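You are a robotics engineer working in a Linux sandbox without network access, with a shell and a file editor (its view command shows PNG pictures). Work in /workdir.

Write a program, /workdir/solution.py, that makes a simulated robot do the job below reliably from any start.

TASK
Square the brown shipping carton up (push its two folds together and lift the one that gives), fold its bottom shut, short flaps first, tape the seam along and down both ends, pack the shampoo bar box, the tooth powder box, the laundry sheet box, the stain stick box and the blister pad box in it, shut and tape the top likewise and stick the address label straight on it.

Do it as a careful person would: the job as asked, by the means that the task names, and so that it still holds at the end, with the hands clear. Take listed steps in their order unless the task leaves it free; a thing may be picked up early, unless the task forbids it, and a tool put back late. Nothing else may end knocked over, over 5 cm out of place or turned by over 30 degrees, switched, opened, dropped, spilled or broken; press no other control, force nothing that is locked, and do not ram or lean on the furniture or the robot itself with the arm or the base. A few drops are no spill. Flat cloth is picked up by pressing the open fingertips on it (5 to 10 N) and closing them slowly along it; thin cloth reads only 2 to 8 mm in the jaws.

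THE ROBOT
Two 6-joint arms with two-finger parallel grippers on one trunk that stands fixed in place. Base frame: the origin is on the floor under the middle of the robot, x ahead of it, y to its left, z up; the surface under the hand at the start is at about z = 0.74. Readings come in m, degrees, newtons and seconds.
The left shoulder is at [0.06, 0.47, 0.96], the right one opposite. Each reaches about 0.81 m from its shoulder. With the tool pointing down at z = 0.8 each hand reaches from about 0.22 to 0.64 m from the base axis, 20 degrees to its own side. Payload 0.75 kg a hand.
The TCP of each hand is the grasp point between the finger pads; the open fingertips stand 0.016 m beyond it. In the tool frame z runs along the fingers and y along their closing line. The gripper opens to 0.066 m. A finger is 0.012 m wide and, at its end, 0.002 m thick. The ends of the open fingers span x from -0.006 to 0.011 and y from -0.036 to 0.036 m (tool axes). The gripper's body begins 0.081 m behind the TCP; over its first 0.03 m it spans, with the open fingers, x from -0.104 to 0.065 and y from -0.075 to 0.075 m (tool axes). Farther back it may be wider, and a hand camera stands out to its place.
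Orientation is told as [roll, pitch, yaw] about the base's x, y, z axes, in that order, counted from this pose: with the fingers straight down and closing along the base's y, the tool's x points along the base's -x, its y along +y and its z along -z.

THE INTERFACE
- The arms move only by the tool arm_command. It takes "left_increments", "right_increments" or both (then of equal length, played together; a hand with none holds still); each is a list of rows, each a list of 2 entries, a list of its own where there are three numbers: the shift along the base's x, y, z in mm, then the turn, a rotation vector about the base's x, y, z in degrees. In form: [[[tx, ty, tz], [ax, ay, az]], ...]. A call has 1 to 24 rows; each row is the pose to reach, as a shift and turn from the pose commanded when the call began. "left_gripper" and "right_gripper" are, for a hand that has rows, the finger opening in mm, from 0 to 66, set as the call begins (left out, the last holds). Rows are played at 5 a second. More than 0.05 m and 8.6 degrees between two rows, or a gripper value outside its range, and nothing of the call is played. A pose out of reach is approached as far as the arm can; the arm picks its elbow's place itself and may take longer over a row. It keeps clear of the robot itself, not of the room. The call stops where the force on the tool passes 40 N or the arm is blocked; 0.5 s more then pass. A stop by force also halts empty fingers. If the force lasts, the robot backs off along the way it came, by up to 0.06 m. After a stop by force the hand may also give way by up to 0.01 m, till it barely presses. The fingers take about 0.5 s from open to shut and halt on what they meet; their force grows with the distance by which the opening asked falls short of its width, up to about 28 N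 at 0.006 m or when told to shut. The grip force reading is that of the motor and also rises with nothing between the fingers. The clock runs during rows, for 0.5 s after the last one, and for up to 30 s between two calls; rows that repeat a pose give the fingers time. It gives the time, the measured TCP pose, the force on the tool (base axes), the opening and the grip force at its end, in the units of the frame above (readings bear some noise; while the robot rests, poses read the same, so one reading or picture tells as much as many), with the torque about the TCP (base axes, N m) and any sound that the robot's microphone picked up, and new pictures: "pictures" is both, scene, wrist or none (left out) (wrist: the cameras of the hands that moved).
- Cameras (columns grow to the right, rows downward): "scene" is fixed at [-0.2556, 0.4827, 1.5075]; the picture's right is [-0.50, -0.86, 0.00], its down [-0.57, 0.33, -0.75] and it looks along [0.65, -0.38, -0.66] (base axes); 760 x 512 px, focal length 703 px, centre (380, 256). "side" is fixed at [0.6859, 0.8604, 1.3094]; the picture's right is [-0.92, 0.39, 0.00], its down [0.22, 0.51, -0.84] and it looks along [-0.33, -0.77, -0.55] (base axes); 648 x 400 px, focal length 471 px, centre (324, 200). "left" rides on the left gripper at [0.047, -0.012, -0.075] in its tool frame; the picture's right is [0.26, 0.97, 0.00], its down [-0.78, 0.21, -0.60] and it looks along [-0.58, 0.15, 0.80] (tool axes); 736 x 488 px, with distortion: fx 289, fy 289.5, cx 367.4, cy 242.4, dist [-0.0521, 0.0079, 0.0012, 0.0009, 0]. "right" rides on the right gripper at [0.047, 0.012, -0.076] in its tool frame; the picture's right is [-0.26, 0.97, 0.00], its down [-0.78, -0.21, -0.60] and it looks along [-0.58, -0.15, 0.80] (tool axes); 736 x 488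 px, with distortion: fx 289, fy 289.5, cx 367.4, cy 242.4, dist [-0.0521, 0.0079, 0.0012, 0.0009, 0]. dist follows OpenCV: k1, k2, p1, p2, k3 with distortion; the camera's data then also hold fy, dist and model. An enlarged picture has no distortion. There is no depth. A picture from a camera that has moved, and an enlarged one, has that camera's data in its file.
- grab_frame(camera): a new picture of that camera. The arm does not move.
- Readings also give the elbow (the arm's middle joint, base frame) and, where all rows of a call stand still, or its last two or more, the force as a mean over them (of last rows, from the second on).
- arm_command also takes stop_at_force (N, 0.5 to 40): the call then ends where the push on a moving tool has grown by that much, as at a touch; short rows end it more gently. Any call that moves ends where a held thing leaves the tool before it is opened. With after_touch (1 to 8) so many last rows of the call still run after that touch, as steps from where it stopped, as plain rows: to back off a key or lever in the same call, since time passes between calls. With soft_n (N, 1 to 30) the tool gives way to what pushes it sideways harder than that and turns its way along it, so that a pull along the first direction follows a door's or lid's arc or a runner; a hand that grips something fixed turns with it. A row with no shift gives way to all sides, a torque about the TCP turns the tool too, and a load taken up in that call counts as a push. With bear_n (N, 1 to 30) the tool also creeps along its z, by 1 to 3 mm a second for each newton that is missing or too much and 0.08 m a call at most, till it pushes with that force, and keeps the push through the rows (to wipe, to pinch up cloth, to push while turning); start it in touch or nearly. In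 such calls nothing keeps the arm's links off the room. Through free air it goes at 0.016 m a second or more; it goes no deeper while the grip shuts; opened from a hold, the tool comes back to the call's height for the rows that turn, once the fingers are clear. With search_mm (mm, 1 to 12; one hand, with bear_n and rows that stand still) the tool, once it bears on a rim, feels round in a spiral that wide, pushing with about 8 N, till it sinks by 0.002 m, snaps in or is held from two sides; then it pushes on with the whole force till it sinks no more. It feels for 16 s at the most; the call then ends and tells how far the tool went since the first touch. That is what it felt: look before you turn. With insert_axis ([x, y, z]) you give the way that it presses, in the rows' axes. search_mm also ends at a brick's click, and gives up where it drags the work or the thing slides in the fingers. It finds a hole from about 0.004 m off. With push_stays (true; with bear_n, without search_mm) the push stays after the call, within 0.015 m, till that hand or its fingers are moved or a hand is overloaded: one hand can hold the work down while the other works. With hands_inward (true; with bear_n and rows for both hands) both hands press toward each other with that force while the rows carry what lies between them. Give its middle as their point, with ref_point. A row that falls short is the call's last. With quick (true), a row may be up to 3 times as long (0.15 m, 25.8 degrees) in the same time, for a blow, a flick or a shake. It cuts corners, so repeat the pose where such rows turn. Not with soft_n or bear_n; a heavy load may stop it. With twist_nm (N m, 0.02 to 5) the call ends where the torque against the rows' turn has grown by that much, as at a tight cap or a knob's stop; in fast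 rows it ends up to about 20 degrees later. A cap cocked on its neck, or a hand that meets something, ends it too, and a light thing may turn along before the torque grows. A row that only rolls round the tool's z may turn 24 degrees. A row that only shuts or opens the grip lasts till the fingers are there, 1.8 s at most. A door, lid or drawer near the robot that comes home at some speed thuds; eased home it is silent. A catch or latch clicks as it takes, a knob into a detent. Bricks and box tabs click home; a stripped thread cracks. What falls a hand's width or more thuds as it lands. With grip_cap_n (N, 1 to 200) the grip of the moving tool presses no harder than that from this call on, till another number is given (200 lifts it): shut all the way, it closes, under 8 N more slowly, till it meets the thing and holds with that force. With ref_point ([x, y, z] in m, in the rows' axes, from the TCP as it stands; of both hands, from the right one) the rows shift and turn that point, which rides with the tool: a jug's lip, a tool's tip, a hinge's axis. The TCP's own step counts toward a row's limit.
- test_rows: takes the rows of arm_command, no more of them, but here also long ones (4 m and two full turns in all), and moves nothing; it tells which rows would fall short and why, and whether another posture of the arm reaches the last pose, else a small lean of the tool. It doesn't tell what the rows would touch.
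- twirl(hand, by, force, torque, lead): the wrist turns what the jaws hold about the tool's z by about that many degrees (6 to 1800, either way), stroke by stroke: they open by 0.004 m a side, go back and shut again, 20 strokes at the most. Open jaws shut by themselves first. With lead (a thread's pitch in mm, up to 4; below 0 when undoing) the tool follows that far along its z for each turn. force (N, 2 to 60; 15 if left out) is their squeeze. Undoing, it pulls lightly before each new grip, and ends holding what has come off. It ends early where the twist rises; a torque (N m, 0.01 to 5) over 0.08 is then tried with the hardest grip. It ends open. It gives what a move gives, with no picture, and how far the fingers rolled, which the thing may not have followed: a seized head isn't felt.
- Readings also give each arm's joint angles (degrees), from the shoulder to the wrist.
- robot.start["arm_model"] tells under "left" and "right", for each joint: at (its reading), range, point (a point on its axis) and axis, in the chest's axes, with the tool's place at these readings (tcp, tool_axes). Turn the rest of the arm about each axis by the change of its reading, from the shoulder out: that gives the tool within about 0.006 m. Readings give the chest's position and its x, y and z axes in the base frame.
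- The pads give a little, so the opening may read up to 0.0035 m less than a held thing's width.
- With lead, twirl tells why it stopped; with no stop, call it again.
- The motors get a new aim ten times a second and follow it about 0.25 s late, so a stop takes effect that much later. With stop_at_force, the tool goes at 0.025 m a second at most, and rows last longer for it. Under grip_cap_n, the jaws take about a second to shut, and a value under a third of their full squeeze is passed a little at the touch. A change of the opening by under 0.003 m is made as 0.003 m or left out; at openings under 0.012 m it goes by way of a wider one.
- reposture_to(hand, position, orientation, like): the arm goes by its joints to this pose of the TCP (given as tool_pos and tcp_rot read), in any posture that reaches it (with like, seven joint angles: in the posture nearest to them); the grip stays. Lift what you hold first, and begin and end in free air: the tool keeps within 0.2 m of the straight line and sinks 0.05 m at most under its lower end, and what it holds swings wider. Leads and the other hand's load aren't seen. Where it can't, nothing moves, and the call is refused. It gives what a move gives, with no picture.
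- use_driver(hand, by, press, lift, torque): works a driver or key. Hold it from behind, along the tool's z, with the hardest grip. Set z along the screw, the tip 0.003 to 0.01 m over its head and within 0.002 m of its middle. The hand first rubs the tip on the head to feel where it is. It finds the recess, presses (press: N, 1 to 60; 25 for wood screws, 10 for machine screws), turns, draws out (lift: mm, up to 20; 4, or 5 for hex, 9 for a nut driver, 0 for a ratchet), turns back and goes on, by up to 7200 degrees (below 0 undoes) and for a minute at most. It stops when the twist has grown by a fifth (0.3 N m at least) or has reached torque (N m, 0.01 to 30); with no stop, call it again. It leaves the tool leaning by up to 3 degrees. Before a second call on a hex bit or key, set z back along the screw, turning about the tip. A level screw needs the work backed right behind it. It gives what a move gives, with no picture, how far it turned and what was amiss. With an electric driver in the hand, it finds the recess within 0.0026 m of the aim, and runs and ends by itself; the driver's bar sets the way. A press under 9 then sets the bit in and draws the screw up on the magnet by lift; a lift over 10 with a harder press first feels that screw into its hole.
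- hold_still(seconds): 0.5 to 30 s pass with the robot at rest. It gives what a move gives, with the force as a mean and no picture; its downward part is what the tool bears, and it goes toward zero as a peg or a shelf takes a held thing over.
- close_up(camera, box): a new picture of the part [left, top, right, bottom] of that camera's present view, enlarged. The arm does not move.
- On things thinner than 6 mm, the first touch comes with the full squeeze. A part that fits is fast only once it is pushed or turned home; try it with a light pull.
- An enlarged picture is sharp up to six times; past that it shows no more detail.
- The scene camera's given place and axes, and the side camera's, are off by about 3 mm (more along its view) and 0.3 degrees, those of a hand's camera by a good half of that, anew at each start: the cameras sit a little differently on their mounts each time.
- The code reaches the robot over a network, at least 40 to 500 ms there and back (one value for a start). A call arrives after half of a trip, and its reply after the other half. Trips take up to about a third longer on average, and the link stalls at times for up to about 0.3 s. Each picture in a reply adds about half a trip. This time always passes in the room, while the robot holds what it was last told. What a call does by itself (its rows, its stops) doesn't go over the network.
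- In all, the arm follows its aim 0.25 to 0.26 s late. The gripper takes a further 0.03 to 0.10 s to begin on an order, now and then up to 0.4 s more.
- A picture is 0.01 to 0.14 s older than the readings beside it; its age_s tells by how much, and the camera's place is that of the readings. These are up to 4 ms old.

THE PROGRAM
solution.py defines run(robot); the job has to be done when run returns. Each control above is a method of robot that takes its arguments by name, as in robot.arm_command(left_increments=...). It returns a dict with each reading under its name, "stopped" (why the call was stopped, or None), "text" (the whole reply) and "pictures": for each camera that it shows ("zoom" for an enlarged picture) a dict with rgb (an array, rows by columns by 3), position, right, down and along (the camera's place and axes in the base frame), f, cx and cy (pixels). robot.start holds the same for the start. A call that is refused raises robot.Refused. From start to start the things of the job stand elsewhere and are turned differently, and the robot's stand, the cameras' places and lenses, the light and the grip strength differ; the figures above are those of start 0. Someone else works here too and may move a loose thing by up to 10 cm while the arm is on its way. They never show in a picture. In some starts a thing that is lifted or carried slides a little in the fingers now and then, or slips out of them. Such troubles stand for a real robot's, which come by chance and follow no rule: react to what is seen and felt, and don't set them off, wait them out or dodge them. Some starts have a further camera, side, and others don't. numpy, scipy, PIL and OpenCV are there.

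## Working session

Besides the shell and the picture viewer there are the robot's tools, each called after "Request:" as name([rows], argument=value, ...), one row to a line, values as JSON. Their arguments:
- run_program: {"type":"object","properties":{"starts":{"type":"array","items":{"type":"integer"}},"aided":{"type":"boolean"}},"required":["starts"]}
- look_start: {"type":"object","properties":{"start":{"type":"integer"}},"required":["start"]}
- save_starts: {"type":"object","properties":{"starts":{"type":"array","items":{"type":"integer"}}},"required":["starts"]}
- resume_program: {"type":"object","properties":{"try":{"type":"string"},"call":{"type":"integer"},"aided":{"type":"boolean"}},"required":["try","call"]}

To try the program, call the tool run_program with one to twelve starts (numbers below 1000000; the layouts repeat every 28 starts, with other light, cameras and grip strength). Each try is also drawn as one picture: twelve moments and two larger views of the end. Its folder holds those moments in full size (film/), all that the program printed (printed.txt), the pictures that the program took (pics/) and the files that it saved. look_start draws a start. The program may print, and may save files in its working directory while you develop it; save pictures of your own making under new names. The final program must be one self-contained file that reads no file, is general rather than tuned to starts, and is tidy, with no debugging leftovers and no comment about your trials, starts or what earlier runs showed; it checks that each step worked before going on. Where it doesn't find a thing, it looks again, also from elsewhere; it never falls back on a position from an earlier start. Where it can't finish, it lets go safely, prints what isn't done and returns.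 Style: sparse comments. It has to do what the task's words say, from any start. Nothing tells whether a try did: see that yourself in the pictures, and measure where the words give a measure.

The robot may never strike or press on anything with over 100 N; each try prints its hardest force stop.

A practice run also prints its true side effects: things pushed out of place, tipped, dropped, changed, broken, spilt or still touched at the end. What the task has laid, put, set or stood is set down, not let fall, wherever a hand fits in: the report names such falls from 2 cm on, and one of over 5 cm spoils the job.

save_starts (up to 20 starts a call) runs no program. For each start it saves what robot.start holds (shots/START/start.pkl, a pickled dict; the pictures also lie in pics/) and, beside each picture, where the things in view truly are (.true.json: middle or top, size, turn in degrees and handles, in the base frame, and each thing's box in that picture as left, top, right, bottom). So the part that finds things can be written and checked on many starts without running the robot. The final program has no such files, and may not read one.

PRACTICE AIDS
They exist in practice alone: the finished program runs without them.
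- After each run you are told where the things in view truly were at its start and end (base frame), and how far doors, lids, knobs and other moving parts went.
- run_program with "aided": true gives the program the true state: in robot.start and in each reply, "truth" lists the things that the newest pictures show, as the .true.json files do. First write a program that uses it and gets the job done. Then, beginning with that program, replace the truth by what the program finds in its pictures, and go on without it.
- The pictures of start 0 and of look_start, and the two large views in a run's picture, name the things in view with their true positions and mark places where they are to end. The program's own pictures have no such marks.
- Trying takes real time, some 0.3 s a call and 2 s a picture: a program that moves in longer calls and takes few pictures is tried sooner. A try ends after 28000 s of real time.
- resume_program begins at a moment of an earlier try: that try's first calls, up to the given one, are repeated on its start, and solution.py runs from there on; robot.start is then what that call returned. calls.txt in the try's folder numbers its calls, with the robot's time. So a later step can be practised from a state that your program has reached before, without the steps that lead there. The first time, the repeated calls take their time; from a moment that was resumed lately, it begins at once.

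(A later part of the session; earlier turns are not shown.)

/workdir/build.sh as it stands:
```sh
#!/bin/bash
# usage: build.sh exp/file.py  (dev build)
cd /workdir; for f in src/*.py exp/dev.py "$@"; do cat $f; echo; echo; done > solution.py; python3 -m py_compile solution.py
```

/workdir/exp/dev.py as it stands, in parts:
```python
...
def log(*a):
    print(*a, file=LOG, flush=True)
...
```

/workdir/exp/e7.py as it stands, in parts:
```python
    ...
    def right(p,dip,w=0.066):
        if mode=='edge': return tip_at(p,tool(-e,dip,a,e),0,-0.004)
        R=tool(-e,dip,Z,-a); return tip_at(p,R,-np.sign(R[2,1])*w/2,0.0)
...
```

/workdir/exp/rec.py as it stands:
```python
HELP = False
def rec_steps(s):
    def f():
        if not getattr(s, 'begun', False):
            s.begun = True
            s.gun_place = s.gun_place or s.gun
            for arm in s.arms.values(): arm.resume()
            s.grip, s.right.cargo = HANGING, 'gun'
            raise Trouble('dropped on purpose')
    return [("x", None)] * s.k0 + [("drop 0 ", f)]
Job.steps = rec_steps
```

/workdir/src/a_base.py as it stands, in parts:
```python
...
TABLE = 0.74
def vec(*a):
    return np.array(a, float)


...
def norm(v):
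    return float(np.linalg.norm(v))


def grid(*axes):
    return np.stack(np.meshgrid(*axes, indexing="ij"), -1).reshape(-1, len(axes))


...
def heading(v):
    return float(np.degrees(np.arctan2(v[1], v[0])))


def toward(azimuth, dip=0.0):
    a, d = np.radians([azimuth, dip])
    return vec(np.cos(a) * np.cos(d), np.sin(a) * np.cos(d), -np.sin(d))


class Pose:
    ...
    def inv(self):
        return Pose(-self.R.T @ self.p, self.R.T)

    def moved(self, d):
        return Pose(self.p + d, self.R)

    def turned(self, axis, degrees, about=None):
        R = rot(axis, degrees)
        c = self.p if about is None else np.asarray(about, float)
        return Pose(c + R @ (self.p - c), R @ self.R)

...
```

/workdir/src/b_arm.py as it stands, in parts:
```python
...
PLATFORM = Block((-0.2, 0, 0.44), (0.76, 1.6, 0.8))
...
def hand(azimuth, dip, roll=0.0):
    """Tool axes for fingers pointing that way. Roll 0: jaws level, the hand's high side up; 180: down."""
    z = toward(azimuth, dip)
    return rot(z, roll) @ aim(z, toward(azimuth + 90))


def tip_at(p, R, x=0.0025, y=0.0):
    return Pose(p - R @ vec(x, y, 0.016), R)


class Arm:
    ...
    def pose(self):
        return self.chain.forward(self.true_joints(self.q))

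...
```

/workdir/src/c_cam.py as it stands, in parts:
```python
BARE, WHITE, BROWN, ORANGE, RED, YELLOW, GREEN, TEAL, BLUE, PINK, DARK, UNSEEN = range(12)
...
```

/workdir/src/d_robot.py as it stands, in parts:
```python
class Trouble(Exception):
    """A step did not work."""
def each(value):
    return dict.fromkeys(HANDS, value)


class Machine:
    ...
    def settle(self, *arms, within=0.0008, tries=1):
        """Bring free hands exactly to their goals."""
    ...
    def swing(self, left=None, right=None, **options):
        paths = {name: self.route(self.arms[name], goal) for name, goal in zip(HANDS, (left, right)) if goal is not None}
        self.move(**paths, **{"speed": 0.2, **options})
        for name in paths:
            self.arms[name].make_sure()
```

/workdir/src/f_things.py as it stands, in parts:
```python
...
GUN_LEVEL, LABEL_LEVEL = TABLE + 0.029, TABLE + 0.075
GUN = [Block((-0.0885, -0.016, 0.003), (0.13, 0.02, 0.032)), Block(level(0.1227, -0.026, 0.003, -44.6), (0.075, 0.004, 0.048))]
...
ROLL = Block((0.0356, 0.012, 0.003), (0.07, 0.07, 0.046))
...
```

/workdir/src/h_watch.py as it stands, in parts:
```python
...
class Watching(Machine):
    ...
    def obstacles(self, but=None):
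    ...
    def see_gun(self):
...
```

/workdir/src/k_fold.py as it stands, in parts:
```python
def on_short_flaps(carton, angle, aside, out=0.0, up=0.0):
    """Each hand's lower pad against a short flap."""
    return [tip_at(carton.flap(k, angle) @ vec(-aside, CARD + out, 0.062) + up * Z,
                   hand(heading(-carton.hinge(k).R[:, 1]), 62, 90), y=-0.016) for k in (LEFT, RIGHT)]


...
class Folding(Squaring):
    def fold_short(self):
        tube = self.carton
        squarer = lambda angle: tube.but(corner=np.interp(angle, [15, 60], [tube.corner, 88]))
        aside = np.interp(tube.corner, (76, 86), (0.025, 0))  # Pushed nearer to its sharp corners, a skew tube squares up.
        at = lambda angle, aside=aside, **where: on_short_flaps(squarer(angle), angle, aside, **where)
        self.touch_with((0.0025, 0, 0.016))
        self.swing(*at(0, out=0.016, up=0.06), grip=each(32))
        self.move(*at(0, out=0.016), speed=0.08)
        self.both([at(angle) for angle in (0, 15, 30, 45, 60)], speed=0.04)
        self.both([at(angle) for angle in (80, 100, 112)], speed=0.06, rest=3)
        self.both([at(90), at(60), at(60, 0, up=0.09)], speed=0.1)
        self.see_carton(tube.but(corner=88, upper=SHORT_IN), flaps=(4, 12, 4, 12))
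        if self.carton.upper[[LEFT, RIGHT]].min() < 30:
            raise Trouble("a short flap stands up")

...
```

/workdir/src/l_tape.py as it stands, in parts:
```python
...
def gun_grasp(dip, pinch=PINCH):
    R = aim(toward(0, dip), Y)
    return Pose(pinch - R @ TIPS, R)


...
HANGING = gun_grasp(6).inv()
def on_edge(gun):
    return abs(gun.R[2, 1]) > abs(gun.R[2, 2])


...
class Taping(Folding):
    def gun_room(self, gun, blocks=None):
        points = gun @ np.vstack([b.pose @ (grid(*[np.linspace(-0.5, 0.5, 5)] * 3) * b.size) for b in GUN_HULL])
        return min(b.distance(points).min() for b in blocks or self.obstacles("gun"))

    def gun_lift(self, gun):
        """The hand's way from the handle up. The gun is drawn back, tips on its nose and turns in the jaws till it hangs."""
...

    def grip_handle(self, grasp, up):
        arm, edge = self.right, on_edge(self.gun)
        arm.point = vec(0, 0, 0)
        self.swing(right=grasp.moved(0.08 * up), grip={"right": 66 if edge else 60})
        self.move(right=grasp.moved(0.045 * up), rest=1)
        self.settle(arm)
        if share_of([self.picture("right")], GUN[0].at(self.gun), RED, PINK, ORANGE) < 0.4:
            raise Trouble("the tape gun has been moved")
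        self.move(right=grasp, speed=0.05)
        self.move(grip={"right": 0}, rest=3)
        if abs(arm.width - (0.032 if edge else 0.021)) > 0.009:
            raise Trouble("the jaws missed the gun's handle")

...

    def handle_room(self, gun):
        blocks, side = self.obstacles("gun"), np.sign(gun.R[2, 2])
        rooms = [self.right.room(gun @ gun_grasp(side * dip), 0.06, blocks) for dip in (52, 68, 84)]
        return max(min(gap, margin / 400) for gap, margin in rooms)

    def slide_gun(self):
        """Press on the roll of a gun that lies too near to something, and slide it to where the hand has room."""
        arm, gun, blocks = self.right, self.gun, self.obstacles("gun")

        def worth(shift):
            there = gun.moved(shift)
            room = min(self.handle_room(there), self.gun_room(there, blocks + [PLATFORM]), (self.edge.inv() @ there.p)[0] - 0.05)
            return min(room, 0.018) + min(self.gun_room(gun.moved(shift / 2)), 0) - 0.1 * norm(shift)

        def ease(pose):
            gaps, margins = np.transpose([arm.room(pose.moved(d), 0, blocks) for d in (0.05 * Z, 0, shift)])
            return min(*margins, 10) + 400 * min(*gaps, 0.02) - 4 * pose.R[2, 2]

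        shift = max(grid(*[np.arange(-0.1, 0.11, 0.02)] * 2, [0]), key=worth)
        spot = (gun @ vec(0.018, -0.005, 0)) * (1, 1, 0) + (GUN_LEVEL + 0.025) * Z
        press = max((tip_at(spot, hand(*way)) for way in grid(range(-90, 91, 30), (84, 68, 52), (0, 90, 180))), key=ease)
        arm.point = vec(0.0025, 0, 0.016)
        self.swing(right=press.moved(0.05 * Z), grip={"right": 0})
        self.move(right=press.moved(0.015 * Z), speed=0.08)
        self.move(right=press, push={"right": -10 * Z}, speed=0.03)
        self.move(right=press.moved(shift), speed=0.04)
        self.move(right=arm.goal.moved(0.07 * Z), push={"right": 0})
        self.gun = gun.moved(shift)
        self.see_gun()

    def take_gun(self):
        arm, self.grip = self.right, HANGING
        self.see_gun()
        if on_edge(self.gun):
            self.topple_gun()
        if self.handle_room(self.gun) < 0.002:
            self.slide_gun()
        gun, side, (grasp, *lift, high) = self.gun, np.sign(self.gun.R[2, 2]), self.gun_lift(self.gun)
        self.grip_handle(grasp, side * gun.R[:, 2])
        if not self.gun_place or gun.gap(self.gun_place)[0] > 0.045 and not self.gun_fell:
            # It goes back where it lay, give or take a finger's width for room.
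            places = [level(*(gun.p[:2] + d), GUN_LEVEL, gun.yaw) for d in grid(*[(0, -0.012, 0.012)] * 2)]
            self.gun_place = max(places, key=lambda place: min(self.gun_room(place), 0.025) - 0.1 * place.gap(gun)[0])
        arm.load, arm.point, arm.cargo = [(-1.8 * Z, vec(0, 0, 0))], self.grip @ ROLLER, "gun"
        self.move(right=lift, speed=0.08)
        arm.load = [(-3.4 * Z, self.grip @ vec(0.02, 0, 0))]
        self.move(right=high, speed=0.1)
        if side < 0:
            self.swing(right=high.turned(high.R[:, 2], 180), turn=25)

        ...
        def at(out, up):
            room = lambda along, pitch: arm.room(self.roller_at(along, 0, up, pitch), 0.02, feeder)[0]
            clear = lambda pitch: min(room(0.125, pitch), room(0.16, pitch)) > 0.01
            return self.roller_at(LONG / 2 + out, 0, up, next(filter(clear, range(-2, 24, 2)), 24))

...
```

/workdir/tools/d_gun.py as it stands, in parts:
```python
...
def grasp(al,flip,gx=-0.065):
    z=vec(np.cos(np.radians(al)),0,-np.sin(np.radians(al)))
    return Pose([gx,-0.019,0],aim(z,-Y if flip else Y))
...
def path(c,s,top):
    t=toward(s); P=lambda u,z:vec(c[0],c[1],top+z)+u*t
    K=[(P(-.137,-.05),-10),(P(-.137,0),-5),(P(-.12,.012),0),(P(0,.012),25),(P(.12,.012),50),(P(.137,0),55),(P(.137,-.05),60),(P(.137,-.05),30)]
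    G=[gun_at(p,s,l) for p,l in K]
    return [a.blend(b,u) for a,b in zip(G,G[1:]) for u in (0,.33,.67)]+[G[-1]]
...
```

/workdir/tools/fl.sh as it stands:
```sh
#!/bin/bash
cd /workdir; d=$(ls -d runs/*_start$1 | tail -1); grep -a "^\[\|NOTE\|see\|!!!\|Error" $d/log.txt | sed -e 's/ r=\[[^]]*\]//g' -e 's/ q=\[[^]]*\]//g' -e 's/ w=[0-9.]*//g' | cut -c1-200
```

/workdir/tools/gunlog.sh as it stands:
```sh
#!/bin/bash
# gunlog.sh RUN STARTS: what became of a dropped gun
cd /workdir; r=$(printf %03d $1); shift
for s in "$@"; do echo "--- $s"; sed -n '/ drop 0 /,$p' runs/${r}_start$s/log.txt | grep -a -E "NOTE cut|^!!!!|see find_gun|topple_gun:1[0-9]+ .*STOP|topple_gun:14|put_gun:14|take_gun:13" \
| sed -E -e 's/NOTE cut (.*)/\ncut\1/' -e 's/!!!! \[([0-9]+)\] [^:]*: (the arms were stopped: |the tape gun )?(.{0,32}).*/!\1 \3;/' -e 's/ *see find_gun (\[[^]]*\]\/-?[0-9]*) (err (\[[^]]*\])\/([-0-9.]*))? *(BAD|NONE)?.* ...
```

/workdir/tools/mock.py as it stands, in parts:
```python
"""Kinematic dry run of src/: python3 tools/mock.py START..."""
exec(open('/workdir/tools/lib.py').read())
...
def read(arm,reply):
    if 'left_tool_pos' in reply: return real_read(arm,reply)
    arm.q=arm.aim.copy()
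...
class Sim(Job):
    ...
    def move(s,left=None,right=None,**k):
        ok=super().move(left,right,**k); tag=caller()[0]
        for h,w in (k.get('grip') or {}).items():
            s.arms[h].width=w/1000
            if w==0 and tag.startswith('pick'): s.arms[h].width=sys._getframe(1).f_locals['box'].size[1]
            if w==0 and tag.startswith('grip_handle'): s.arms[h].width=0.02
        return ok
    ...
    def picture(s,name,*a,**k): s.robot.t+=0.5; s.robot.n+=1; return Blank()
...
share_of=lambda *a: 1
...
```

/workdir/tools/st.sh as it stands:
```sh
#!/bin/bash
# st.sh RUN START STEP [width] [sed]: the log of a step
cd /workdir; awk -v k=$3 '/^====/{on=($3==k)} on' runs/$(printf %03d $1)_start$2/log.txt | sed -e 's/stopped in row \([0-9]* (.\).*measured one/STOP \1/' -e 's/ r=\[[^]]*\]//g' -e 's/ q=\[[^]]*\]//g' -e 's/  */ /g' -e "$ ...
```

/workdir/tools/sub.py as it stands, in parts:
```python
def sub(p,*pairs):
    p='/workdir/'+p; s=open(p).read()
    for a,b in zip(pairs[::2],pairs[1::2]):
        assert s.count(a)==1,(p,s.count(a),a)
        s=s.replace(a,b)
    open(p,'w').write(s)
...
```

```bash
cd /workdir; sed -i 's/topple_gun:14|put_gun:14|take_gun:13/topple_gun:19|slide_gun:20|put_gun:14|take_gun:15/; s/-e .s\/\.\*put_gun\.\*\/PUT\/./-e "s\/.*slide_gun.*\/SLIDE\/" &/' tools/gunlog.sh; tools/gunlog.sh 83 47 39 37 52 42 45 33 38 49 36 | cut -c1-420; for d in runs/083_start*; do echo "$(basename $d) $(awk '/^====/{on=($3==4||$3==5)} on' $d/log.txt | grep -a 'see find_carton' | sed -E 's/.*corner ([0-9()]*) flaps (\[[^]]*\]).*/\1 \2/' | tr -d ' ' | tr '\n' ' ') $(sed '/ drop 0 /,$d' $d/log.txt | grep -a '^!!!' | cut -c1-90)"; done | cut -c1-200; grep -ac slide_gun runs/083*/log.txt
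```

```text
--- 47

cut(8,6) [644,-160,769]/14 @209 [487,-276,789]/55BAD !238 stopped in row 1 (right hand): t; [487,-276,789]/55BAD [487,-276,789]/55 !271 stopped in row 16 (right hand): ; !293 is not to be seen where it shoul; !315 is not to be seen where it shoul; 
--- 39

cut(8,6) [516,-245,769]/10 @163 [550,-295,769]/32 PUT 
cut(8,7) [515,-249,769]/9 @221 [604,-279,813]/27 PUT 
cut(12,8) [516,-247,769]/8 @281 [404,-69,767]/15 PUT 
--- 37

cut(8,6) [572,-254,769]/8 @160 [493,-363,769]/17 PUT 
cut(8,4) [569,-255,769]/7 @217 [521,-306,769]/1 PUT 
cut(12,3) [570,-257,769]/6 @276 [417,-117,789]/-29 !304 something is in the right hand's; [417,-117,789]/-29 !332 something is in the right hand's; [417,-117,789]/-29 !360 something is in the right hand's; [417,-117,789]/-29 !393 out of reach; 
--- 52

cut(8,5) [422,-338,769]/10 @206 [456,-393,769]/36 PUT 
cut(8,8) [423,-340,769]/9 @264 [386,-275,767]/30 [384,-275,767]/29 PUT 
cut(12,3) [431,-343,769]/9 @326 [376,-129,767]/-10 SLIDE [372,-220,767]/-10 PUT 
--- 42

cut(8,6) [380,-308,769]/19 @195 [428,-400,769]/41 PUT 
cut(8,8) [378,-312,769]/17 @253 [317,-263,768]/37 [317,-264,767]/37 !287 out of reach; !294 slipped out; !307 out of reach; [376,-420,769]/105 SLIDE [343,-383,769]/105 PUT 
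cut(12,2) [380,-310,769]/17 @381 [332,-144,767]/12 PUT 
--- 45

cut(8,5) [369,-311,769]/-4 @224 [338,-345,769]/5 PUT 
cut(8,6) [358,-304,769]/-4 @281 [351,-390,769]/19 PUT 
cut(12,8) [358,-302,769]/-5 @341 [352,-103,767]/-75 SLIDE [350,-167,767]/-75 PUT 
--- 33

cut(8,8) [403,-327,769]/11 @228 [451,-337,769]/-1 PUT 
cut(8,8) [405,-328,769]/10 @286 [478,-343,769]/15 PUT 
cut(12,2) [403,-329,769]/11 @346 [329,-95,767]/25 !390 stopped in row 9 (right hand): t; PUT 
--- 38

cut(8,7) [493,-153,769]/17 @145 [450,-224,789]/47 [432,-263,793]/45 !188 stands on edge; [432,-263,793]/45 [420,-305,769]/44 PUT 
cut(8,6) [498,-154,769]/15 @263 [451,-229,789]/61 [533,-170,769]/33 PUT 
cut(12,1) [498,-155,769]/15 @340 [318,-100,781]/5 !372 the jaws missed the gun's handle; [319,-102,781]/3 !406 out of reach; [362,-158,769]/-24 PUT 
--- 49

cut(8,5) [519,-176,769]/6 @144 [519,-241,769]/22 PUT 
cut(8,4) [515,-178,769]/5 @202 [491,-212,769]/-3 PUT 
cut(12,6) [515,-176,769]/5 @261 [356,-59,767]/24 PUT 
--- 36

cut(8,5) [474,-244,769]/-3 @186 [526,-294,769]/18 SLIDE [532,-244,769]/13 PUT 
cut(8,7) [477,-246,769]/-3 @257 [498,-277,769]/-16 PUT 
cut(12,7) [474,-244,769]/-3 @316 [346,-112,767]/38 !359 stopped in row 10 (right hand): ; !371 stopped in row 11 (right hand): ; PUT 
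083_start33 70(72)[0,2,3,0] 88(87)[-1,55,0,59]  
083_start36 72(73)[0,1,2,2] 88(88)[-2,58,-1,57]  
083_start37 73(73)[1,2,2,0] 87(88)[-1,57,-2,57]  
083_start38 72(73)[0,1,2,0] 87(88)[-2,57,0,60]  
083_start39 72(72)[1,2,1,2] 88(88)[-1,58,-1,59]  
083_start42 72(72)[1,1,1,-1] 87(88)[-2,57,-1,59]  
083_start45 72(72)[1,1,1,-1] 79(87)[0,53,-2,51] 87(87)[1,53,-1,56]  !!!! [134] fold the bottom's short flaps: the arms were stopped: stopped in row 6 (left ha
!!!! [171] bend the bottom's long flaps in: a long flap is caught behind the short ones
083_start47 75(76)[1,0,0,-1] 86(88)[-1,57,0,60]  
083_start49 73(73)[1,0,2,0] 87(88)[-1,59,0,59]  
083_start52 71(72)[1,2,1,0] 87(88)[-1,56,-1,59]  
runs/083_start33/log.txt:0
runs/083_start36/log.txt:5
runs/083_start37/log.txt:0
runs/083_start38/log.txt:0
runs/083_start39/log.txt:0
runs/083_start42/log.txt:5
runs/083_start45/log.txt:5
runs/083_start47/log.txt:0
runs/083_start49/log.txt:0
runs/083_start52/log.txt:5
```

```bash
cd /workdir; tools/st.sh 83 45 5 260 's/xx//' | head -24; tools/st.sh 83 45 6 200 's/xx//' | head -30 | cut -c1-40,150-260
```

```text
==== [129] 5 fold the bottom's short flaps t=203 rt=477
[131] fold_short:6 | l [346 133 1066] d=[-0.9 0.5 -1.1] F=[-7 5 -3] w=31.9 | r [392 -152 1067] d=[-1.0 -3.0 -0.6] F=[-7 -5 -3] w=31.5 # f=-0/-0/0/0 c=72 C=[286 17 876]/-90/90
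[132] fold_short:7 | l [347 131 1008] d=[-0.0 -1.0 0.4] F=[1 -1 4] w=31.9 | r [394 -151 1010] d=[1.0 -1.0 2.1] F=[2 -1 4] w=31.5 # f=-0/-0/0/0 c=72 C=[286 17 876]/-90/90
[133] fold_short:8 | l [347 58 986] d=[7.6 4.9 6.8] F=[-6 10 9] w=34.4 | r [410 -82 982] d=[10.2 -11.3 2.3] F=[-5 -10 0] w=32.1 # f=-0/60/-2/31 c=91 C=[291 -39 876]/-85/90
[134] fold_short:9 STOP 6 (l | l [357 45 983] d=[-0.0 -0.0 -0.0] F=[-2 1 3] w=40.3 | r [405 -68 940] d=[-0.0 -0.0 -0.0] F=[-2 0 -3] w=31.5 # f=-0/95/-2/38 c=90 C=[299 -46 876]/-86/90
!!!! [134] fold the bottom's short flaps: the arms were stopped: STOP 6 (l
==== [134] 5 recover t=224 rt=512
[137] back_off:2 | l [357 45 984] d=[0.3 0.0 1.1] F=[-5 4 4] w=38.9 | r [405 -68 941] d=[-0.1 -0.3 0.7] F=[-4 -2 -1] w=31.5 # f=-0/94/-2/38 c=90 C=[300 -47 876]/-86/90
[138] open_free_hands:3 | l [357 46 984] d=[0.5 0.5 1.4] F=[-1 2 -1] w=50.6 | r [405 -68 941] d=[-0.0 0.1 1.0] F=[2 1 2] w=50.4 # f=-0/97/-1/26 c=89 C=[299 -52 876]/-86/90
[139] back_off:14 | l [356 63 1095] d=[1.2 2.0 -5.3] F=[-7 7 -5] w=50.4 | r [404 -85 1081] d=[0.4 -2.3 4.0] F=[-9 -7 -5] w=50.4 # f=-0/55/-1/18 c=87 C=[297 -51 876]/-86/90
[140] see_carton:2 | l [309 269 1091] d=[-0.6 -2.1 3.6] F=[6 -2 4] w=65.9 | r [310 -286 1087] d=[-0.1 2.5 0.2] F=[8 1 2] w=65.5 # f=-0/55/-1/18 c=87 C=[297 -51 876]/-86/90
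 see find_carton [384, -50, 876]/-86 err [-1.0, 11.6, 0.9]/-0.6 corner 79(87) flaps [0, 53, -2, 51]([0, 55, -1, 18]) 1.7s
==== [144] 5 fold the bottom's short flaps t=234 rt=542
[145] fold_short:6 | l [357 99 1069] d=[-1.5 2.0 1.3] F=[-6 5 -4] w=31.9 | r [408 -172 1065] d=[1.5 1.2 -2.2] F=[-8 -4 -2] w=31.5 # f=-0/55/-1/18 c=87 C=[297 -51 876]/-86/90
[146] fold_short:7 | l [357 95 1011] d=[-0.8 -1.1 3.3] F=[1 0 4] w=31.9 | r [408 -172 1008] d=[1.0 1.9 0.1] F=[0 2 3] w=31.5 # f=-0/55/-1/18 c=87 C=[297 -51 876]/-86/90
[147] fold_short:8 | l [357 22 983] d=[-0.7 -0.4 3.1] F=[-5 8 -1] w=31.9 | r [409 -98 979] d=[1.3 1.2 -0.4] F=[-5 -5 -1] w=31.5 # f=-0/55/-1/19 c=86 C=[297 -110 876]/-83/90
[148] fold_short:9 | l [361 17 929] d=[3.4 1.3 3.6] F=[2 0 4] w=31.9 | r [409 -90 928] d=[2.1 2.6 1.9] F=[2 2 7] w=31.5 # f=-0/62/-2/18 c=87 C=[299 -136 876]/-81/90
[149] fold_short:10 | l [374 24 1072] d=[-0.3 1.6 2.6] F=[-9 9 -4] w=31.9 | r [392 -100 1069] d=[1.8 0.0 -0.6] F=[1 0 -5] w=31.5 # f=-0/62/-2/18 c=87 C=[299 -136 876]/-81/90
[150] see_carton:2 | l [324 240 1089] d=[1.9 -1.2 2.2] F=[5 -3 3] w=65.9 | r [322 -318 1087] d=[-0.1 0.3 -0.1] F=[7 0 1] w=65.5 # f=-0/62/-2/18 c=87 C=[299 -136 876]/-81/90
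 see find_carton [386, -128, 876]/-81 err [0.1, 0.3, 1.0]/0.2 corner 87(87) flaps [1, 53, -1, 56]([0, 62, -2, 18]) 1.5s
==== [154] 6 bend the bottom's long flap
[156] break_long:5 | l [438 -27 1037] d=C=[299 -136 876]/-81/90
[157] break_long:6 | l [439 -27 1035] d==[299 -136 876]/-81/90
[158] break_long:7 | l [445 -27 984] d=[=[300 -100 897]/-83/91
[159] break_long:8 | l [445 -33 987] d=[C=[284 -80 896]/-95/90
[160] break_long:11 | l [428 -37 986] d=91 C=[272 -56 876]/-97/90
[161] break_long:11 | l [420 -42 992] d=1 C=[257 -41 876]/-103/90
[162] break_long:11 | l [413 -42 996] d=1 C=[243 -16 876]/-110/90
[163] break_long:13 | l [408 -44 999] d=C=[240 -9 876]/-112/90
[164] break_long:13 | l [406 -45 1001] d1 C=[241 -2 876]/-115/90
[165] break_long:14 | l [415 -46 1010] d=[244 3 876]/-117/90
[166] break_long:15 | l [406 44 1023] d=C=[229 32 876]/-103/90
[167] see_carton:2 | l [327 151 1087] d==[228 33 876]/-102/90
 see find_carton [329, -20, 877]/-100 er
!!!! [171] bend the bottom's long flaps 
==== [171] 6 recover t=284 rt=664
[174] back_off:2 | l [326 152 1087] d=[0[228 33 876]/-102/90
[175] open_free_hands:3 | l [326 152 108 c=88 C=[228 33 876]/-102/90
[176] back_off:14 | l [326 152 1099] d=[ C=[228 33 876]/-102/90
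[177] see_carton:2 | l [252 287 1086] d= C=[228 33 876]/-102/90
 see find_carton [312, 9, 876]/-103 err 
==== [181] 6 bend the bottom's long flap
[182] break_long:5 | l [398 84 1038] d=[=[228 33 876]/-102/90
[183] break_long:6 | l [401 86 1035] d=[
[184] break_long:7 | l [399 84 951] d=[18 32 876]/-102/90
[185] break_long:8 | l [398 83 947] d=[1[228 32 876]/-102/90
[186] break_long:11 | l [391 80 961] d=[=[225 34 876]/-104/90
[187] break_long:11 | l [382 81 966] d=[=[224 34 876]/-104/90
[188] break_long:11 | l [368 83 966] d=[=[224 34 876]/-104/90
[189] break_long:13 | l [367 82 966] d=[4 34 876]/-104/90
```

```bash
cd /workdir; cat > tools/foldlog.sh <<'EOF'
#!/bin/bash
cd /workdir; for d in "$@"; do echo "$(basename $d) $(awk '/^====/{on=($3=='${K:-5}' && !seen++) ; if($3!='${K:-5}')seen=0} on' $d/log.txt | grep -a '^\[' | sed -n '2,5p' | sed -E 's/.*\| l .* d=(\[[^]]*\]) r=.* F=(\[[^]]*\]) w=.*\| r .* d=(\[[^]]*\]) r=.* F=(\[[^]]*\]) w=.*# f=([^ ]*) c=([0-9]*) C=\[([-0-9]*) ([-0-9]*) [0-9]*\]\/([-0-9]*).*/\5 c\6 \7,\8\/\9 |/' | tr '\n' ' ')"; done
EOF
chmod +x tools/foldlog.sh; tools/foldlog.sh runs/079_start* runs/081_start* runs/083_start* | cut -c1-170
```

```text
079_start28 0/-0/1/0 c72 289,29/-89 | -3/54/-3/54 c85 294,13/-90 | -2/106/-1/106 c88 291,10/-90 | -1/56/-2/56 c88 288,9/-90 | 
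079_start29 0/-0/1/0 c72 289,19/-89 | -4/54/-6/48 c83 292,-1/-90 | -1/107/-2/103 c88 289,-3/-90 | -1/56/-1/54 c87 286,-5/-90 | 
079_start30 0/0/0/0 c74 285,21/-90 | -4/54/-4/54 c85 291,6/-91 | -1/105/-2/107 c88 288,4/-91 | -1/56/-1/57 c88 283,4/-91 | 
079_start37 0/-0/0/0 c73 343,33/-89 | -6/51/-7/46 c82 347,18/-89 | -1/106/-1/103 c88 341,14/-90 | -1/56/-1/55 c88 339,13/-89 | 
079_start41 0/-0/0/0 c73 296,18/-90 | -4/52/-3/53 c85 299,1/-91 | -1/104/-1/107 c88 296,-3/-91 | -1/54/-1/56 c87 294,-3/-91 | 
079_start42 0/0/1/0 c73 279,18/-90 | -5/54/-6/52 c84 282,1/-89 | -1/105/-1/103 c88 279,-2/-89 | -1/56/-2/54 c88 276,-4/-89 | 
079_start45 -0/0/-0/0 c72 288,22/-90 | -3/53/-4/49 c84 291,0/-90 | -1/107/-2/105 c88 287,-2/-90 | -1/56/-2/56 c88 284,-3/-91 | 
079_start47 0/-1/-1/-0 c76 379,47/-95 | -4/52/-5/47 c84 386,39/-95 | -2/106/-2/105 c88 379,37/-96 | -1/56/-1/55 c88 378,37/-96 | 
079_start52 -0/0/0/0 c72 280,17/-90 | -4/52/-4/52 c84 284,3/-91 | -1/105/-2/104 c88 279,0/-92 | -1/55/-2/55 c88 276,-1/-91 | 
079_start54 0/-0/1/0 c73 289,30/-89 | -4/52/-4/50 c84 292,13/-89 | -2/106/-1/106 c88 287,11/-89 | -2/56/-1/55 c88 285,9/-89 | 
081_start28 0/-0/1/0 c73 287,25/-89 | -4/53/-3/54 c85 292,13/-90 | -2/106/-1/104 c88 291,10/-90 | -1/56/-1/55 c87 286,9/-90 | 
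081_start33 0/0/1/-0 c72 279,18/-88 | -10/47/-14/38 c74 272,-1/-80 | -27/71/-32/68 c77 284,-5/-80 | -11/36/-14/34 c79 263,-5/-80 | 
081_start36 0/-0/0/0 c73 284,19/-89 | -3/54/-4/50 c85 287,2/-90 | -2/106/-2/106 c88 285,0/-91 | -2/56/-2/56 c88 281,0/-90 | 
081_start37 0/-0/0/0 c73 342,31/-89 | -5/52/-6/47 c83 345,14/-88 | -1/106/-2/103 c88 341,11/-89 | -1/56/-2/54 c87 339,10/-88 | 
081_start39 0/-0/1/0 c73 341,33/-89 | -4/53/-3/53 c85 348,18/-90 | -2/106/-2/105 c88 344,16/-90 | -1/56/-2/56 c87 340,16/-90 | 
081_start41 0/-0/0/0 c73 296,18/-90 | -3/52/-3/53 c85 299,-2/-91 | -1/105/-2/108 c88 296,-5/-91 | -1/55/-2/56 c88 292,-5/-91 | 
081_start42 0/-0/0/0 c72 282,19/-90 | -4/55/-6/51 c84 286,-1/-89 | -1/104/-2/105 c88 283,-4/-89 | -1/55/-2/55 c88 278,-5/-89 | 
081_start45 0/-0/0/0 c72 287,19/-90 | -4/54/-4/49 c84 290,-3/-90 | -1/106/-2/106 c88 286,-6/-90 | -1/56/-2/56 c88 284,-6/-89 | 
081_start47 0/-1/1/-0 c73 364,44/-91 | -5/50/-6/46 c82 370,34/-90 | -2/106/-1/103 c88 364,31/-91 | -1/56/-1/54 c88 361,30/-92 | 
081_start52 0/0/0/0 c72 280,21/-90 | -6/52/-7/47 c82 281,4/-89 | -2/106/-2/102 c88 276,-2/-89 | -2/56/-1/54 c87 273,-4/-89 | 
083_start33 0/0/1/-0 c72 282,21/-88 | -1/58/-2/39 c88 284,-21/-83 | -1/103/-1/111 c88 277,-22/-86 | -1/54/-1/57 c87 276,-20/-86 | 
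083_start36 0/-0/1/0 c73 283,19/-90 | -2/55/-2/51 c87 286,-8/-88 | -2/108/-2/107 c88 283,-7/-87 | -2/57/-2/56 c88 280,-6/-88 | 
083_start37 0/0/0/0 c73 344,33/-90 | -2/54/-2/50 c86 347,2/-85 | -2/109/-2/106 c88 345,1/-85 | -2/57/-2/56 c88 342,2/-85 | 
083_start38 0/-0/1/0 c73 295,66/-90 | -2/57/-2/52 c86 297,36/-86 | -2/108/-2/110 c88 294,36/-86 | -2/56/-2/58 c88 292,37/-86 | 
083_start39 0/-0/0/0 c72 340,36/-89 | -2/56/-2/50 c86 341,6/-84 | -2/109/-2/109 c88 340,5/-84 | -2/58/-2/58 c88 335,5/-84 | 
083_start42 0/-0/0/0 c72 275,11/-89 | -1/57/-2/50 c86 276,-24/-84 | -1/109/-2/108 c88 273,-25/-84 | -1/57/-2/57 c88 271,-25/-85 | 
083_start45 -0/-0/0/0 c72 286,17/-90 | -0/60/-2/31 c91 291,-39/-85 | -0/95/-2/38 c90 299,-46/-86 | 
083_start47 0/-1/-2/0 c76 379,47/-96 | -1/54/-2/46 c86 383,24/-92 | -1/107/-2/108 c88 379,24/-92 | -1/56/-2/57 c88 377,24/-92 | 
083_start49 0/-1/1/0 c73 342,56/-91 | -2/55/-2/53 c86 345,32/-88 | -2/109/-2/109 c88 343,30/-88 | -2/57/-2/57 c88 339,31/-89 | 
083_start52 0/0/0/0 c72 281,22/-90 | -2/53/-2/53 c86 285,-4/-87 | -2/105/-2/109 c88 281,-6/-87 | -2/55/-2/57 c88 278,-5/-88 | 
```

```bash
cd /workdir; grep -a "^==== .* 5 fold" runs/083_start{33,45}/log.txt; cat tools/ckpt.py | cut -c1-200
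```

```text
runs/083_start33/log.txt:==== [176] 5 fold the bottom's short flaps t=278 rt=647
runs/083_start45/log.txt:==== [129] 5 fold the bottom's short flaps t=203 rt=477
runs/083_start45/log.txt:==== [144] 5 fold the bottom's short flaps t=234 rt=542
"""ckpt.py RUN START CALL [...] -> exp/state.py"""
import sys,pickle,glob
a=list(map(int,sys.argv[1:])); out={}
for r,s,c in zip(a[::3],a[1::3],a[2::3]):
    d=glob.glob('/workdir/runs/%03d_start%d*'%(r,s))[0]
    st=pickle.load(open(d+'/states.pkl','rb'))
    k=max(n for n in st if n<=c); x=st[k]; x['own'].pop('squaring',None); x['n']=c; out[tuple(x['cam'][1])]=x; print(d,k)
open('/workdir/exp/state.py','w').write('STATES = %r\n'%out)
```

```bash
cd /workdir; python - <<'EOF'
import sys; sys.path.insert(0, 'tools')
from sub import *
sub('src/k_fold.py', "62, 90), y=-0.016) for", "62, 90), y=-0.022) for", "(76, 86), (0.025, 0))", "(76, 86), (0.016, 0))", "up=0.06), grip=each(32))", "up=0.06), grip=each(44))")
EOF
python -W ignore tools/ckpt.py 83 45 129 83 33 176; printf 'HELP = False\nUNTIL = 6\n' > exp/until.py; ./build.sh exp/state.py exp/until.py
```

```text
/workdir/runs/083_start45 129
/workdir/runs/083_start33 176
```

Request:
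resume_program(try="083_start45", call=129, aided=true)

```text
start 45: the program ran to its end; ended at 231 s after 13 calls; force stops 0; side effects: none; picture: runs/084_start45/film.png
truly, at the start (base frame, m): brown shipping carton middle [0.293, 0.069, 0.742], turned -90.0 degrees; shampoo bar box middle [0.388, 0.483, 0.757], turned 154.0 degrees; brown shipping carton inside top [0.249, 0.069, 0.828], turned -90.0 degrees; tooth powder box middle [0.26, 0.483, 0.758], turned -83.0 degrees; laundry sheet box middle [0.318, 0.314, 0.755], turned -169.0 degrees; stain stick box middle [0.579, 0.354, 0.756], turned -153.0 degrees; blister pad box middle [0.564, 0.072, 0.753], turned -122.0 degrees; address label middle [0.527, -0.458, 0.815], turned -69.0 degrees; brown shipping carton back top flap middle [0.386, -0.102, 0.752], turned to 0.0 degrees (shut 90.0, open 0.0); brown shipping carton back wall middle [0.292, -0.101, 0.752], turned to 178.0 degrees (shut 90.0, open 0.0); brown shipping carton front top flap middle [0.387, 0.068, 0.742], turned to 0.0 degrees (shut 90.0, open 0.0); brown shipping carton left top flap middle [0.383, 0.103, 0.749], turned to 0.0 degrees (shut 90.0, open 0.0); brown shipping carton back bottom flap middle [0.198, -0.1, 0.752], turned to 0.0 degrees (shut 90.0, open 0.0); brown shipping carton left wall middle [0.293, 0.104, 0.749], turned to 2.0 degrees (shut 90.0, open 0.0); brown shipping carton front bottom flap middle [0.199, 0.07, 0.742], turned to 0.0 degrees (shut 90.0, open 0.0); brown shipping carton left bottom flap middle [0.203, 0.105, 0.749], turned to 0.0 degrees (shut 90.0, open 0.0)
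truly, at the end (base frame, m): brown shipping carton middle [0.282, -0.015, 0.876], turned -87.0 degrees; shampoo bar box middle [0.388, 0.483, 0.757], turned 154.0 degrees; brown shipping carton inside top [0.369, -0.011, 0.921], turned -87.0 degrees; tooth powder box middle [0.26, 0.483, 0.758], turned -83.0 degrees; laundry sheet box middle [0.318, 0.314, 0.755], turned -169.0 degrees; stain stick box middle [0.579, 0.354, 0.756], turned -153.0 degrees; blister pad box middle [0.464, 0.584, 0.753], turned -165.0 degrees; address label middle [0.527, -0.458, 0.815], turned -69.0 degrees; brown shipping carton right bottom flap middle [0.374, -0.101, 0.948], turned to 55.0 degrees (shut 90.0, open 0.0); brown shipping carton left bottom flap middle [0.364, 0.071, 0.946], turned to 57.9 degrees (shut 90.0, open 0.0); brown shipping carton right wall middle [0.374, -0.136, 0.876], turned to 87.5 degrees (shut 90.0, open 0.0); brown shipping carton left wall middle [0.363, 0.108, 0.876], turned to 87.5 degrees (shut 90.0, open 0.0); brown shipping carton front bottom flap middle [0.281, -0.015, 0.97], turned to -1.5 degrees (shut 90.0, open 0.0); red tape gun middle [0.368, -0.298, 0.769], turned -2.0 degrees; brown shipping carton back bottom flap middle [0.457, -0.014, 0.97], turned to -1.5 degrees (shut 90.0, open 0.0); brown shipping carton right top flap middle [0.374, -0.136, 0.787], turned to 0.0 degrees (shut 90.0, open 0.0)
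truly, parts that move: brown shipping carton back top flap turns from 90 (shut) to 0 (open) degrees: 0 at the start, 0 to 1 on the way, 1 at the end; brown shipping carton back wall turns from 90 (shut) to 0 (open) degrees: 178 at the start, 45 to 178 on the way, 92.5 at the end; brown shipping carton front top flap turns from 90 (shut) to 0 (open) degrees: 0 at the start, 0 to 2.6 on the way, 0.9 at the end; brown shipping carton left top flap turns from 90 (shut) to 0 (open) degrees: 0 at the start, 0 to 0.2 on the way, 0.2 at the end; brown shipping carton back bottom flap turns from 90 (shut) to 0 (open) degrees: 0 at the start, -9.4 to 0.7 on the way, -1.5 at the end; brown shipping carton left wall turns from 90 (shut) to 0 (open) degrees: 2 at the start, 2 to 135 on the way, 87.5 at the end; brown shipping carton front bottom flap turns from 90 (shut) to 0 (open) degrees: 0 at the start, -1.9 to 0 on the way, -1.5 at the end; brown shipping carton left bottom flap turns from 90 (shut) to 0 (open) degrees: 0 at the start, 0 to 110.5 on the way, 57.9 at the end
```

Request:
resume_program(try="083_start33", call=176, aided=true)

```text
start 33: the program ran to its end; ended at 301 s after 13 calls; force stops 0; side effects: none; picture: runs/085_start33/film.png
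truly, at the start (base frame, m): brown shipping carton middle [0.361, 0.037, 0.742], turned -93.0 degrees; shampoo bar box middle [0.392, 0.432, 0.757], turned -22.0 degrees; brown shipping carton inside top [0.316, 0.04, 0.828], turned -93.0 degrees; tooth powder box middle [0.272, 0.453, 0.758], turned 14.0 degrees; laundry sheet box middle [0.365, 0.311, 0.755], turned 123.0 degrees; stain stick box middle [0.636, 0.083, 0.756], turned 31.0 degrees; blister pad box middle [0.552, 0.203, 0.753], turned -8.0 degrees; address label middle [0.627, -0.488, 0.815], turned -102.0 degrees; brown shipping carton back bottom flap middle [0.257, -0.127, 0.752], turned to 0.0 degrees (shut 90.0, open 0.0); brown shipping carton back wall middle [0.351, -0.132, 0.752], turned to 178.0 degrees (shut 90.0, open 0.0); brown shipping carton front bottom flap middle [0.267, 0.043, 0.742], turned to 0.0 degrees (shut 90.0, open 0.0); brown shipping carton left bottom flap middle [0.273, 0.078, 0.749], turned to 0.0 degrees (shut 90.0, open 0.0); brown shipping carton left wall middle [0.363, 0.072, 0.749], turned to 2.0 degrees (shut 90.0, open 0.0); brown shipping carton left top flap middle [0.452, 0.067, 0.749], turned to 0.0 degrees (shut 90.0, open 0.0); brown shipping carton back top flap middle [0.445, -0.138, 0.752], turned to 0.0 degrees (shut 90.0, open 0.0); brown shipping carton front top flap middle [0.454, 0.032, 0.742], turned to 0.0 degrees (shut 90.0, open 0.0)
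truly, at the end (base frame, m): brown shipping carton middle [0.278, -0.01, 0.876], turned -85.0 degrees; shampoo bar box middle [0.392, 0.432, 0.757], turned -22.0 degrees; tooth powder box middle [0.462, 0.586, 0.758], turned 40.0 degrees; laundry sheet box middle [0.424, 0.304, 0.755], turned -25.0 degrees; stain stick box middle [0.524, 0.488, 0.756], turned 26.0 degrees; blister pad box middle [0.502, 0.367, 0.753], turned 166.0 degrees; address label middle [0.627, -0.488, 0.815], turned -102.0 degrees; brown shipping carton right bottom flap middle [0.374, -0.091, 0.947], turned to 56.3 degrees (shut 90.0, open 0.0); brown shipping carton left bottom flap middle [0.356, 0.08, 0.947], turned to 56.6 degrees (shut 90.0, open 0.0); brown shipping carton right wall middle [0.375, -0.127, 0.876], turned to 87.6 degrees (shut 90.0, open 0.0); brown shipping carton left wall middle [0.354, 0.116, 0.876], turned to 87.6 degrees (shut 90.0, open 0.0); brown shipping carton front bottom flap middle [0.277, -0.01, 0.97], turned to -1.5 degrees (shut 90.0, open 0.0); brown shipping carton back bottom flap middle [0.452, -0.001, 0.97], turned to -1.5 degrees (shut 90.0, open 0.0); red tape gun middle [0.406, -0.326, 0.769], turned 11.0 degrees; brown shipping carton right top flap middle [0.375, -0.127, 0.787], turned to 0.0 degrees (shut 90.0, open 0.0); brown shipping carton left top flap middle [0.354, 0.116, 0.787], turned to 0.0 degrees (shut 90.0, open 0.0)
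truly, parts that move: brown shipping carton back bottom flap turns from 90 (shut) to 0 (open) degrees: 0 at the start, -9.7 to 2 on the way, -1.5 at the end; brown shipping carton back wall turns from 90 (shut) to 0 (open) degrees: 178 at the start, 45 to 178 on the way, 92.4 at the end; brown shipping carton front bottom flap turns from 90 (shut) to 0 (open) degrees: 0 at the start, -1.9 to 0.1 on the way, -1.5 at the end; brown shipping carton left bottom flap turns from 90 (shut) to 0 (open) degrees: 0 at the start, 0 to 108.7 on the way, 56.6 at the end; brown shipping carton left wall turns from 90 (shut) to 0 (open) degrees: 2 at the start, 2 to 135 on the way, 87.6 at the end; brown shipping carton left top flap turns from 90 (shut) to 0 (open) degrees: 0 at the start, 0 to 0 on the way, 0 at the end; brown shipping carton back top flap turns from 90 (shut) to 0 (open) degrees: 0 at the start, 0 to 2 on the way, 1.3 at the end; brown shipping carton front top flap turns from 90 (shut) to 0 (open) degrees: 0 at the start, 0 to 3.1 on the way, 0.8 at the end
```

```bash
cd /workdir; for s in 45 33; do tools/fl.sh $s | cut -c1-190; done
```

```text
[133] fold_short:6  | l [353 125 1070] d=[-0.4 0.8 -0.7] F=[-6 6 -4] | r [385 -144 1070] d=[-0.6 -2.8 -0.8] F=[-5 -6 -4] # f=-0/-0/0/0 c=72 C=[286 17 876]/-90/90
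[134] fold_short:7  | l [353 124 1010] d=[-0.1 -0.1 -0.2] F=[1 0 3] | r [386 -142 1012] d=[0.7 -0.7 1.7] F=[1 1 4] # f=-0/-0/0/0 c=72 C=[286 17 876]/-90/90
[135] fold_short:8  | l [355 53 984] d=[6.9 5.0 1.5] F=[-5 10 3] | r [402 -76 986] d=[10.9 -10.9 3.3] F=[-6 -10 0] # f=-2/54/-3/49 c=86 C=[288 -14 876]/-87/90
[136] fold_short:9  | l [353 42 932] d=[4.4 1.0 3.2] F=[2 -1 6] | r [396 -62 934] d=[5.0 -3.7 5.5] F=[2 0 6] # f=-2/105/-2/110 c=88 C=[285 -17 876]/-87/90
[137] fold_short:10  | l [363 49 1071] d=[-1.8 1.7 -1.1] F=[-7 7 -4] | r [376 -68 1073] d=[1.0 -3.2 0.1] F=[0 0 -5] # f=-2/55/-2/58 c=88 C=[282 -15 876]/-87/90
[138] see_carton:2  | l [309 272 1086] d=[-0.4 0.6 -0.8] F=[6 -1 3] | r [310 -288 1086] d=[0.3 0.5 -0.9] F=[6 1 1] # f=-2/55/-2/58 c=88 C=[282 -15 876]/-87/90
  see find_carton [369, -15, 876]/-87 err [0.4, -0.1, 0.8]/0.3 corner 87(88) flaps [-1, 55, -1, 58]([-2, 55, -2, 58])  0.3s
[180] fold_short:6  | l [345 131 1069] d=[1.6 -0.3 -1.3] F=[-5 6 -3] | r [381 -134 1070] d=[0.7 0.9 -0.0] F=[-6 -6 -2] # f=0/0/1/-0 c=72 C=[282 21 876]/-88/90
[181] fold_short:7  | l [343 131 1011] d=[-0.8 -0.6 0.6] F=[1 0 2] | r [380 -134 1011] d=[-0.0 1.3 0.3] F=[0 1 4] # f=0/0/1/-0 c=72 C=[282 21 876]/-88/90
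[182] fold_short:8  | l [348 60 985] d=[8.6 5.5 2.5] F=[-4 9 3] | r [396 -67 985] d=[12.3 -9.4 2.3] F=[-6 -11 1] # f=-2/56/-3/46 c=85 C=[283 -9 876]/-85/90
[183] fold_short:9  | l [346 49 933] d=[6.7 1.1 4.5] F=[1 0 8] | r [390 -53 931] d=[5.8 -2.3 2.7] F=[1 1 7] # f=-2/108/-2/109 c=88 C=[280 -10 876]/-85/90
[184] fold_short:10  | l [358 54 1072] d=[2.4 -0.0 0.0] F=[-6 7 -4] | r [369 -58 1072] d=[1.2 -0.6 -0.1] F=[1 1 -5] # f=-2/56/-2/57 c=88 C=[278 -10 876]/-85/90
[185] see_carton:2  | l [303 277 1088] d=[1.3 -1.4 0.7] F=[3 -3 2] | r [304 -281 1087] d=[2.4 1.2 -0.2] F=[7 2 0] # f=-2/56/-2/57 c=88 C=[278 -10 876]/-85/90
  see find_carton [362, -7, 876]/-85 err [0.1, -0.3, 0.8]/-0.0 corner 88(88) flaps [-1, 56, 0, 58]([-2, 56, -2, 57])  0.3s
```

```bash
cd /workdir; cat > /tmp/e.py <<'EOF'
import sys; sys.path.insert(0, 'tools')
from sub import *
s = open('src/l_tape.py').read()
a, b = s.index('    def grip_handle('), s.index('        if not self.gun_place or gun.gap')
new = '''    def handle_room(self, gun):
        blocks, side = self.obstacles("gun"), np.sign(gun.R[2, 2])
        rooms = [self.right.room(gun @ gun_grasp(side * dip), 0.06, blocks) for dip in (52, 68, 84)]
        return max(min(gap, margin / 400) for gap, margin in rooms)

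    def table_room(self, gun):
        return min(0.02, self.gun_room(gun), self.gun_room(gun, [PLATFORM]), (self.edge.inv() @ gun.p)[0] - 0.05)

    def drag_gun(self, spot, shift, there):
        """Press a fingertip on that spot of the gun and draw it along."""
        arm, blocks = self.right, self.obstacles("gun")

        def ease(pose):
            gaps, margins = np.transpose([arm.room(pose.moved(d), 0, blocks) for d in (0.05 * Z, 0, shift)])
            return min(*margins, 10) + 400 * min(*gaps, 0.02) - 4 * pose.R[2, 2]

        press = max((tip_at(spot, hand(*way)) for way in grid(range(-90, 91, 30), (84, 68, 52), (0, 90, 180))), key=ease)
        arm.point = vec(0.0025, 0, 0.016)
        self.swing(right=press.moved(0.06 * Z), grip={"right": 0})
        self.move(right=press.moved(0.015 * Z), speed=0.08)
        self.move(right=press, push={"right": -10 * Z}, speed=0.03)
        self.move(right=press.moved(shift), speed=0.04)
        self.move(right=arm.goal.moved(0.07 * Z), push={"right": 0})
        self.gun = there
        self.see_gun()

    def topple_gun(self):
        """Tip a gun that stands on edge over by the top of its roll."""
        gun, roll = self.gun, self.gun @ ROLL.pose.p
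        lying = lambda way: gun.turned(np.cross(Z, way), 90, vec(*roll[:2], TABLE) + 0.028 * way)
        ways = [toward(heading(side * gun.R[:, 2])) for side in (1, -1)]
        way = max(ways, key=lambda way: self.table_room(lying(way)) + 0.005 * lying(way).R[2, 2])
        self.drag_gun(roll + 0.05 * Z, 0.07 * way, lying(way))
        if on_edge(self.gun):
            raise Trouble("the tape gun stands on edge")

    def slide_gun(self):
        """Slide a gun that lies too near to something to where the hand has room."""
        def worth(shift):
            room = min(self.handle_room(gun.moved(shift)), self.table_room(gun.moved(shift)))
            return room + min(self.gun_room(gun.moved(shift / 2)), 0) - 0.1 * norm(shift)

        gun = self.gun
        shift = max(grid(*[np.arange(-0.1, 0.11, 0.02)] * 2, [0]), key=worth)
        self.drag_gun(vec(*(gun @ vec(0.018, -0.005, 0))[:2], GUN_LEVEL + 0.025), shift, gun.moved(shift))

    def take_gun(self):
        arm, self.grip = self.right, HANGING
        self.see_gun()
        if on_edge(self.gun):
            self.topple_gun()
        if self.handle_room(self.gun) < 0.002:
            self.slide_gun()
        gun, side, (grasp, *lift, high) = self.gun, np.sign(self.gun.R[2, 2]), self.gun_lift(self.gun)
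        arm.point, up = vec(0, 0, 0), side * gun.R[:, 2]
        self.swing(right=grasp.moved(0.08 * up), grip={"right": 60})
        self.move(right=grasp.moved(0.045 * up), rest=1)
        self.settle(arm)
        if share_of([self.picture("right")], GUN[0].at(gun), RED, PINK, ORANGE) < 0.4:
            raise Trouble("the tape gun has been moved")
        self.move(right=grasp, speed=0.05)
        self.move(grip={"right": 0}, rest=3)
        if not 0.012 < arm.width < 0.03:
            raise Trouble("the jaws missed the gun's handle")
'''
open('src/l_tape.py', 'w').write(s[:a] + new + s[b:])
sub('tools/mock.py', "tag.startswith('grip_handle'): s.arms", "tag.startswith('take_gun'): s.arms")
EOF
python /tmp/e.py; python tools/wrap.py; python -W ignore tools/ckpt.py 83 47 209 83 37 276 83 38 263; ./build.sh exp/state.py exp/rec.py;  grep -a "^==== .* drop\|on purpose" runs/083_start{47,37,38}/log.txt | cut -c1-90
```

```text
/workdir/runs/083_start47 195
/workdir/runs/083_start37 260
/workdir/runs/083_start38 250
runs/083_start47/log.txt:==== [195] 8 drop 0 t=334 rt=772
runs/083_start47/log.txt:!!!! [209] drop 0: dropped on purpose
runs/083_start37/log.txt:==== [146] 8 drop 0 t=244 rt=571
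runs/083_start37/log.txt:!!!! [160] drop 0: dropped on purpose
runs/083_start37/log.txt:==== [204] 8 drop 0 t=339 rt=814
runs/083_start37/log.txt:==== [204] 9 drop 1 t=339 rt=814
runs/083_start37/log.txt:!!!! [217] drop 1: dropped on purpose
runs/083_start37/log.txt:==== [260] 9 drop 1 t=424 rt=1058
runs/083_start37/log.txt:==== [260] 10 drop 2 t=424 rt=1058
runs/083_start37/log.txt:!!!! [276] drop 2: dropped on purpose
runs/083_start38/log.txt:==== [131] 8 drop 0 t=199 rt=479
runs/083_start38/log.txt:!!!! [145] drop 0: dropped on purpose
runs/083_start38/log.txt:==== [250] 8 drop 0 t=388 rt=961
runs/083_start38/log.txt:==== [250] 9 drop 1 t=388 rt=961
runs/083_start38/log.txt:!!!! [263] drop 1: dropped on purpose
runs/083_start38/log.txt:==== [324] 9 drop 1 t=494 rt=1260
runs/083_start38/log.txt:==== [324] 10 drop 2 t=494 rt=1260
runs/083_start38/log.txt:!!!! [340] drop 2: dropped on purpose
runs/083_start38/log.txt:==== [450] 10 drop 2 t=665 rt=1655
```

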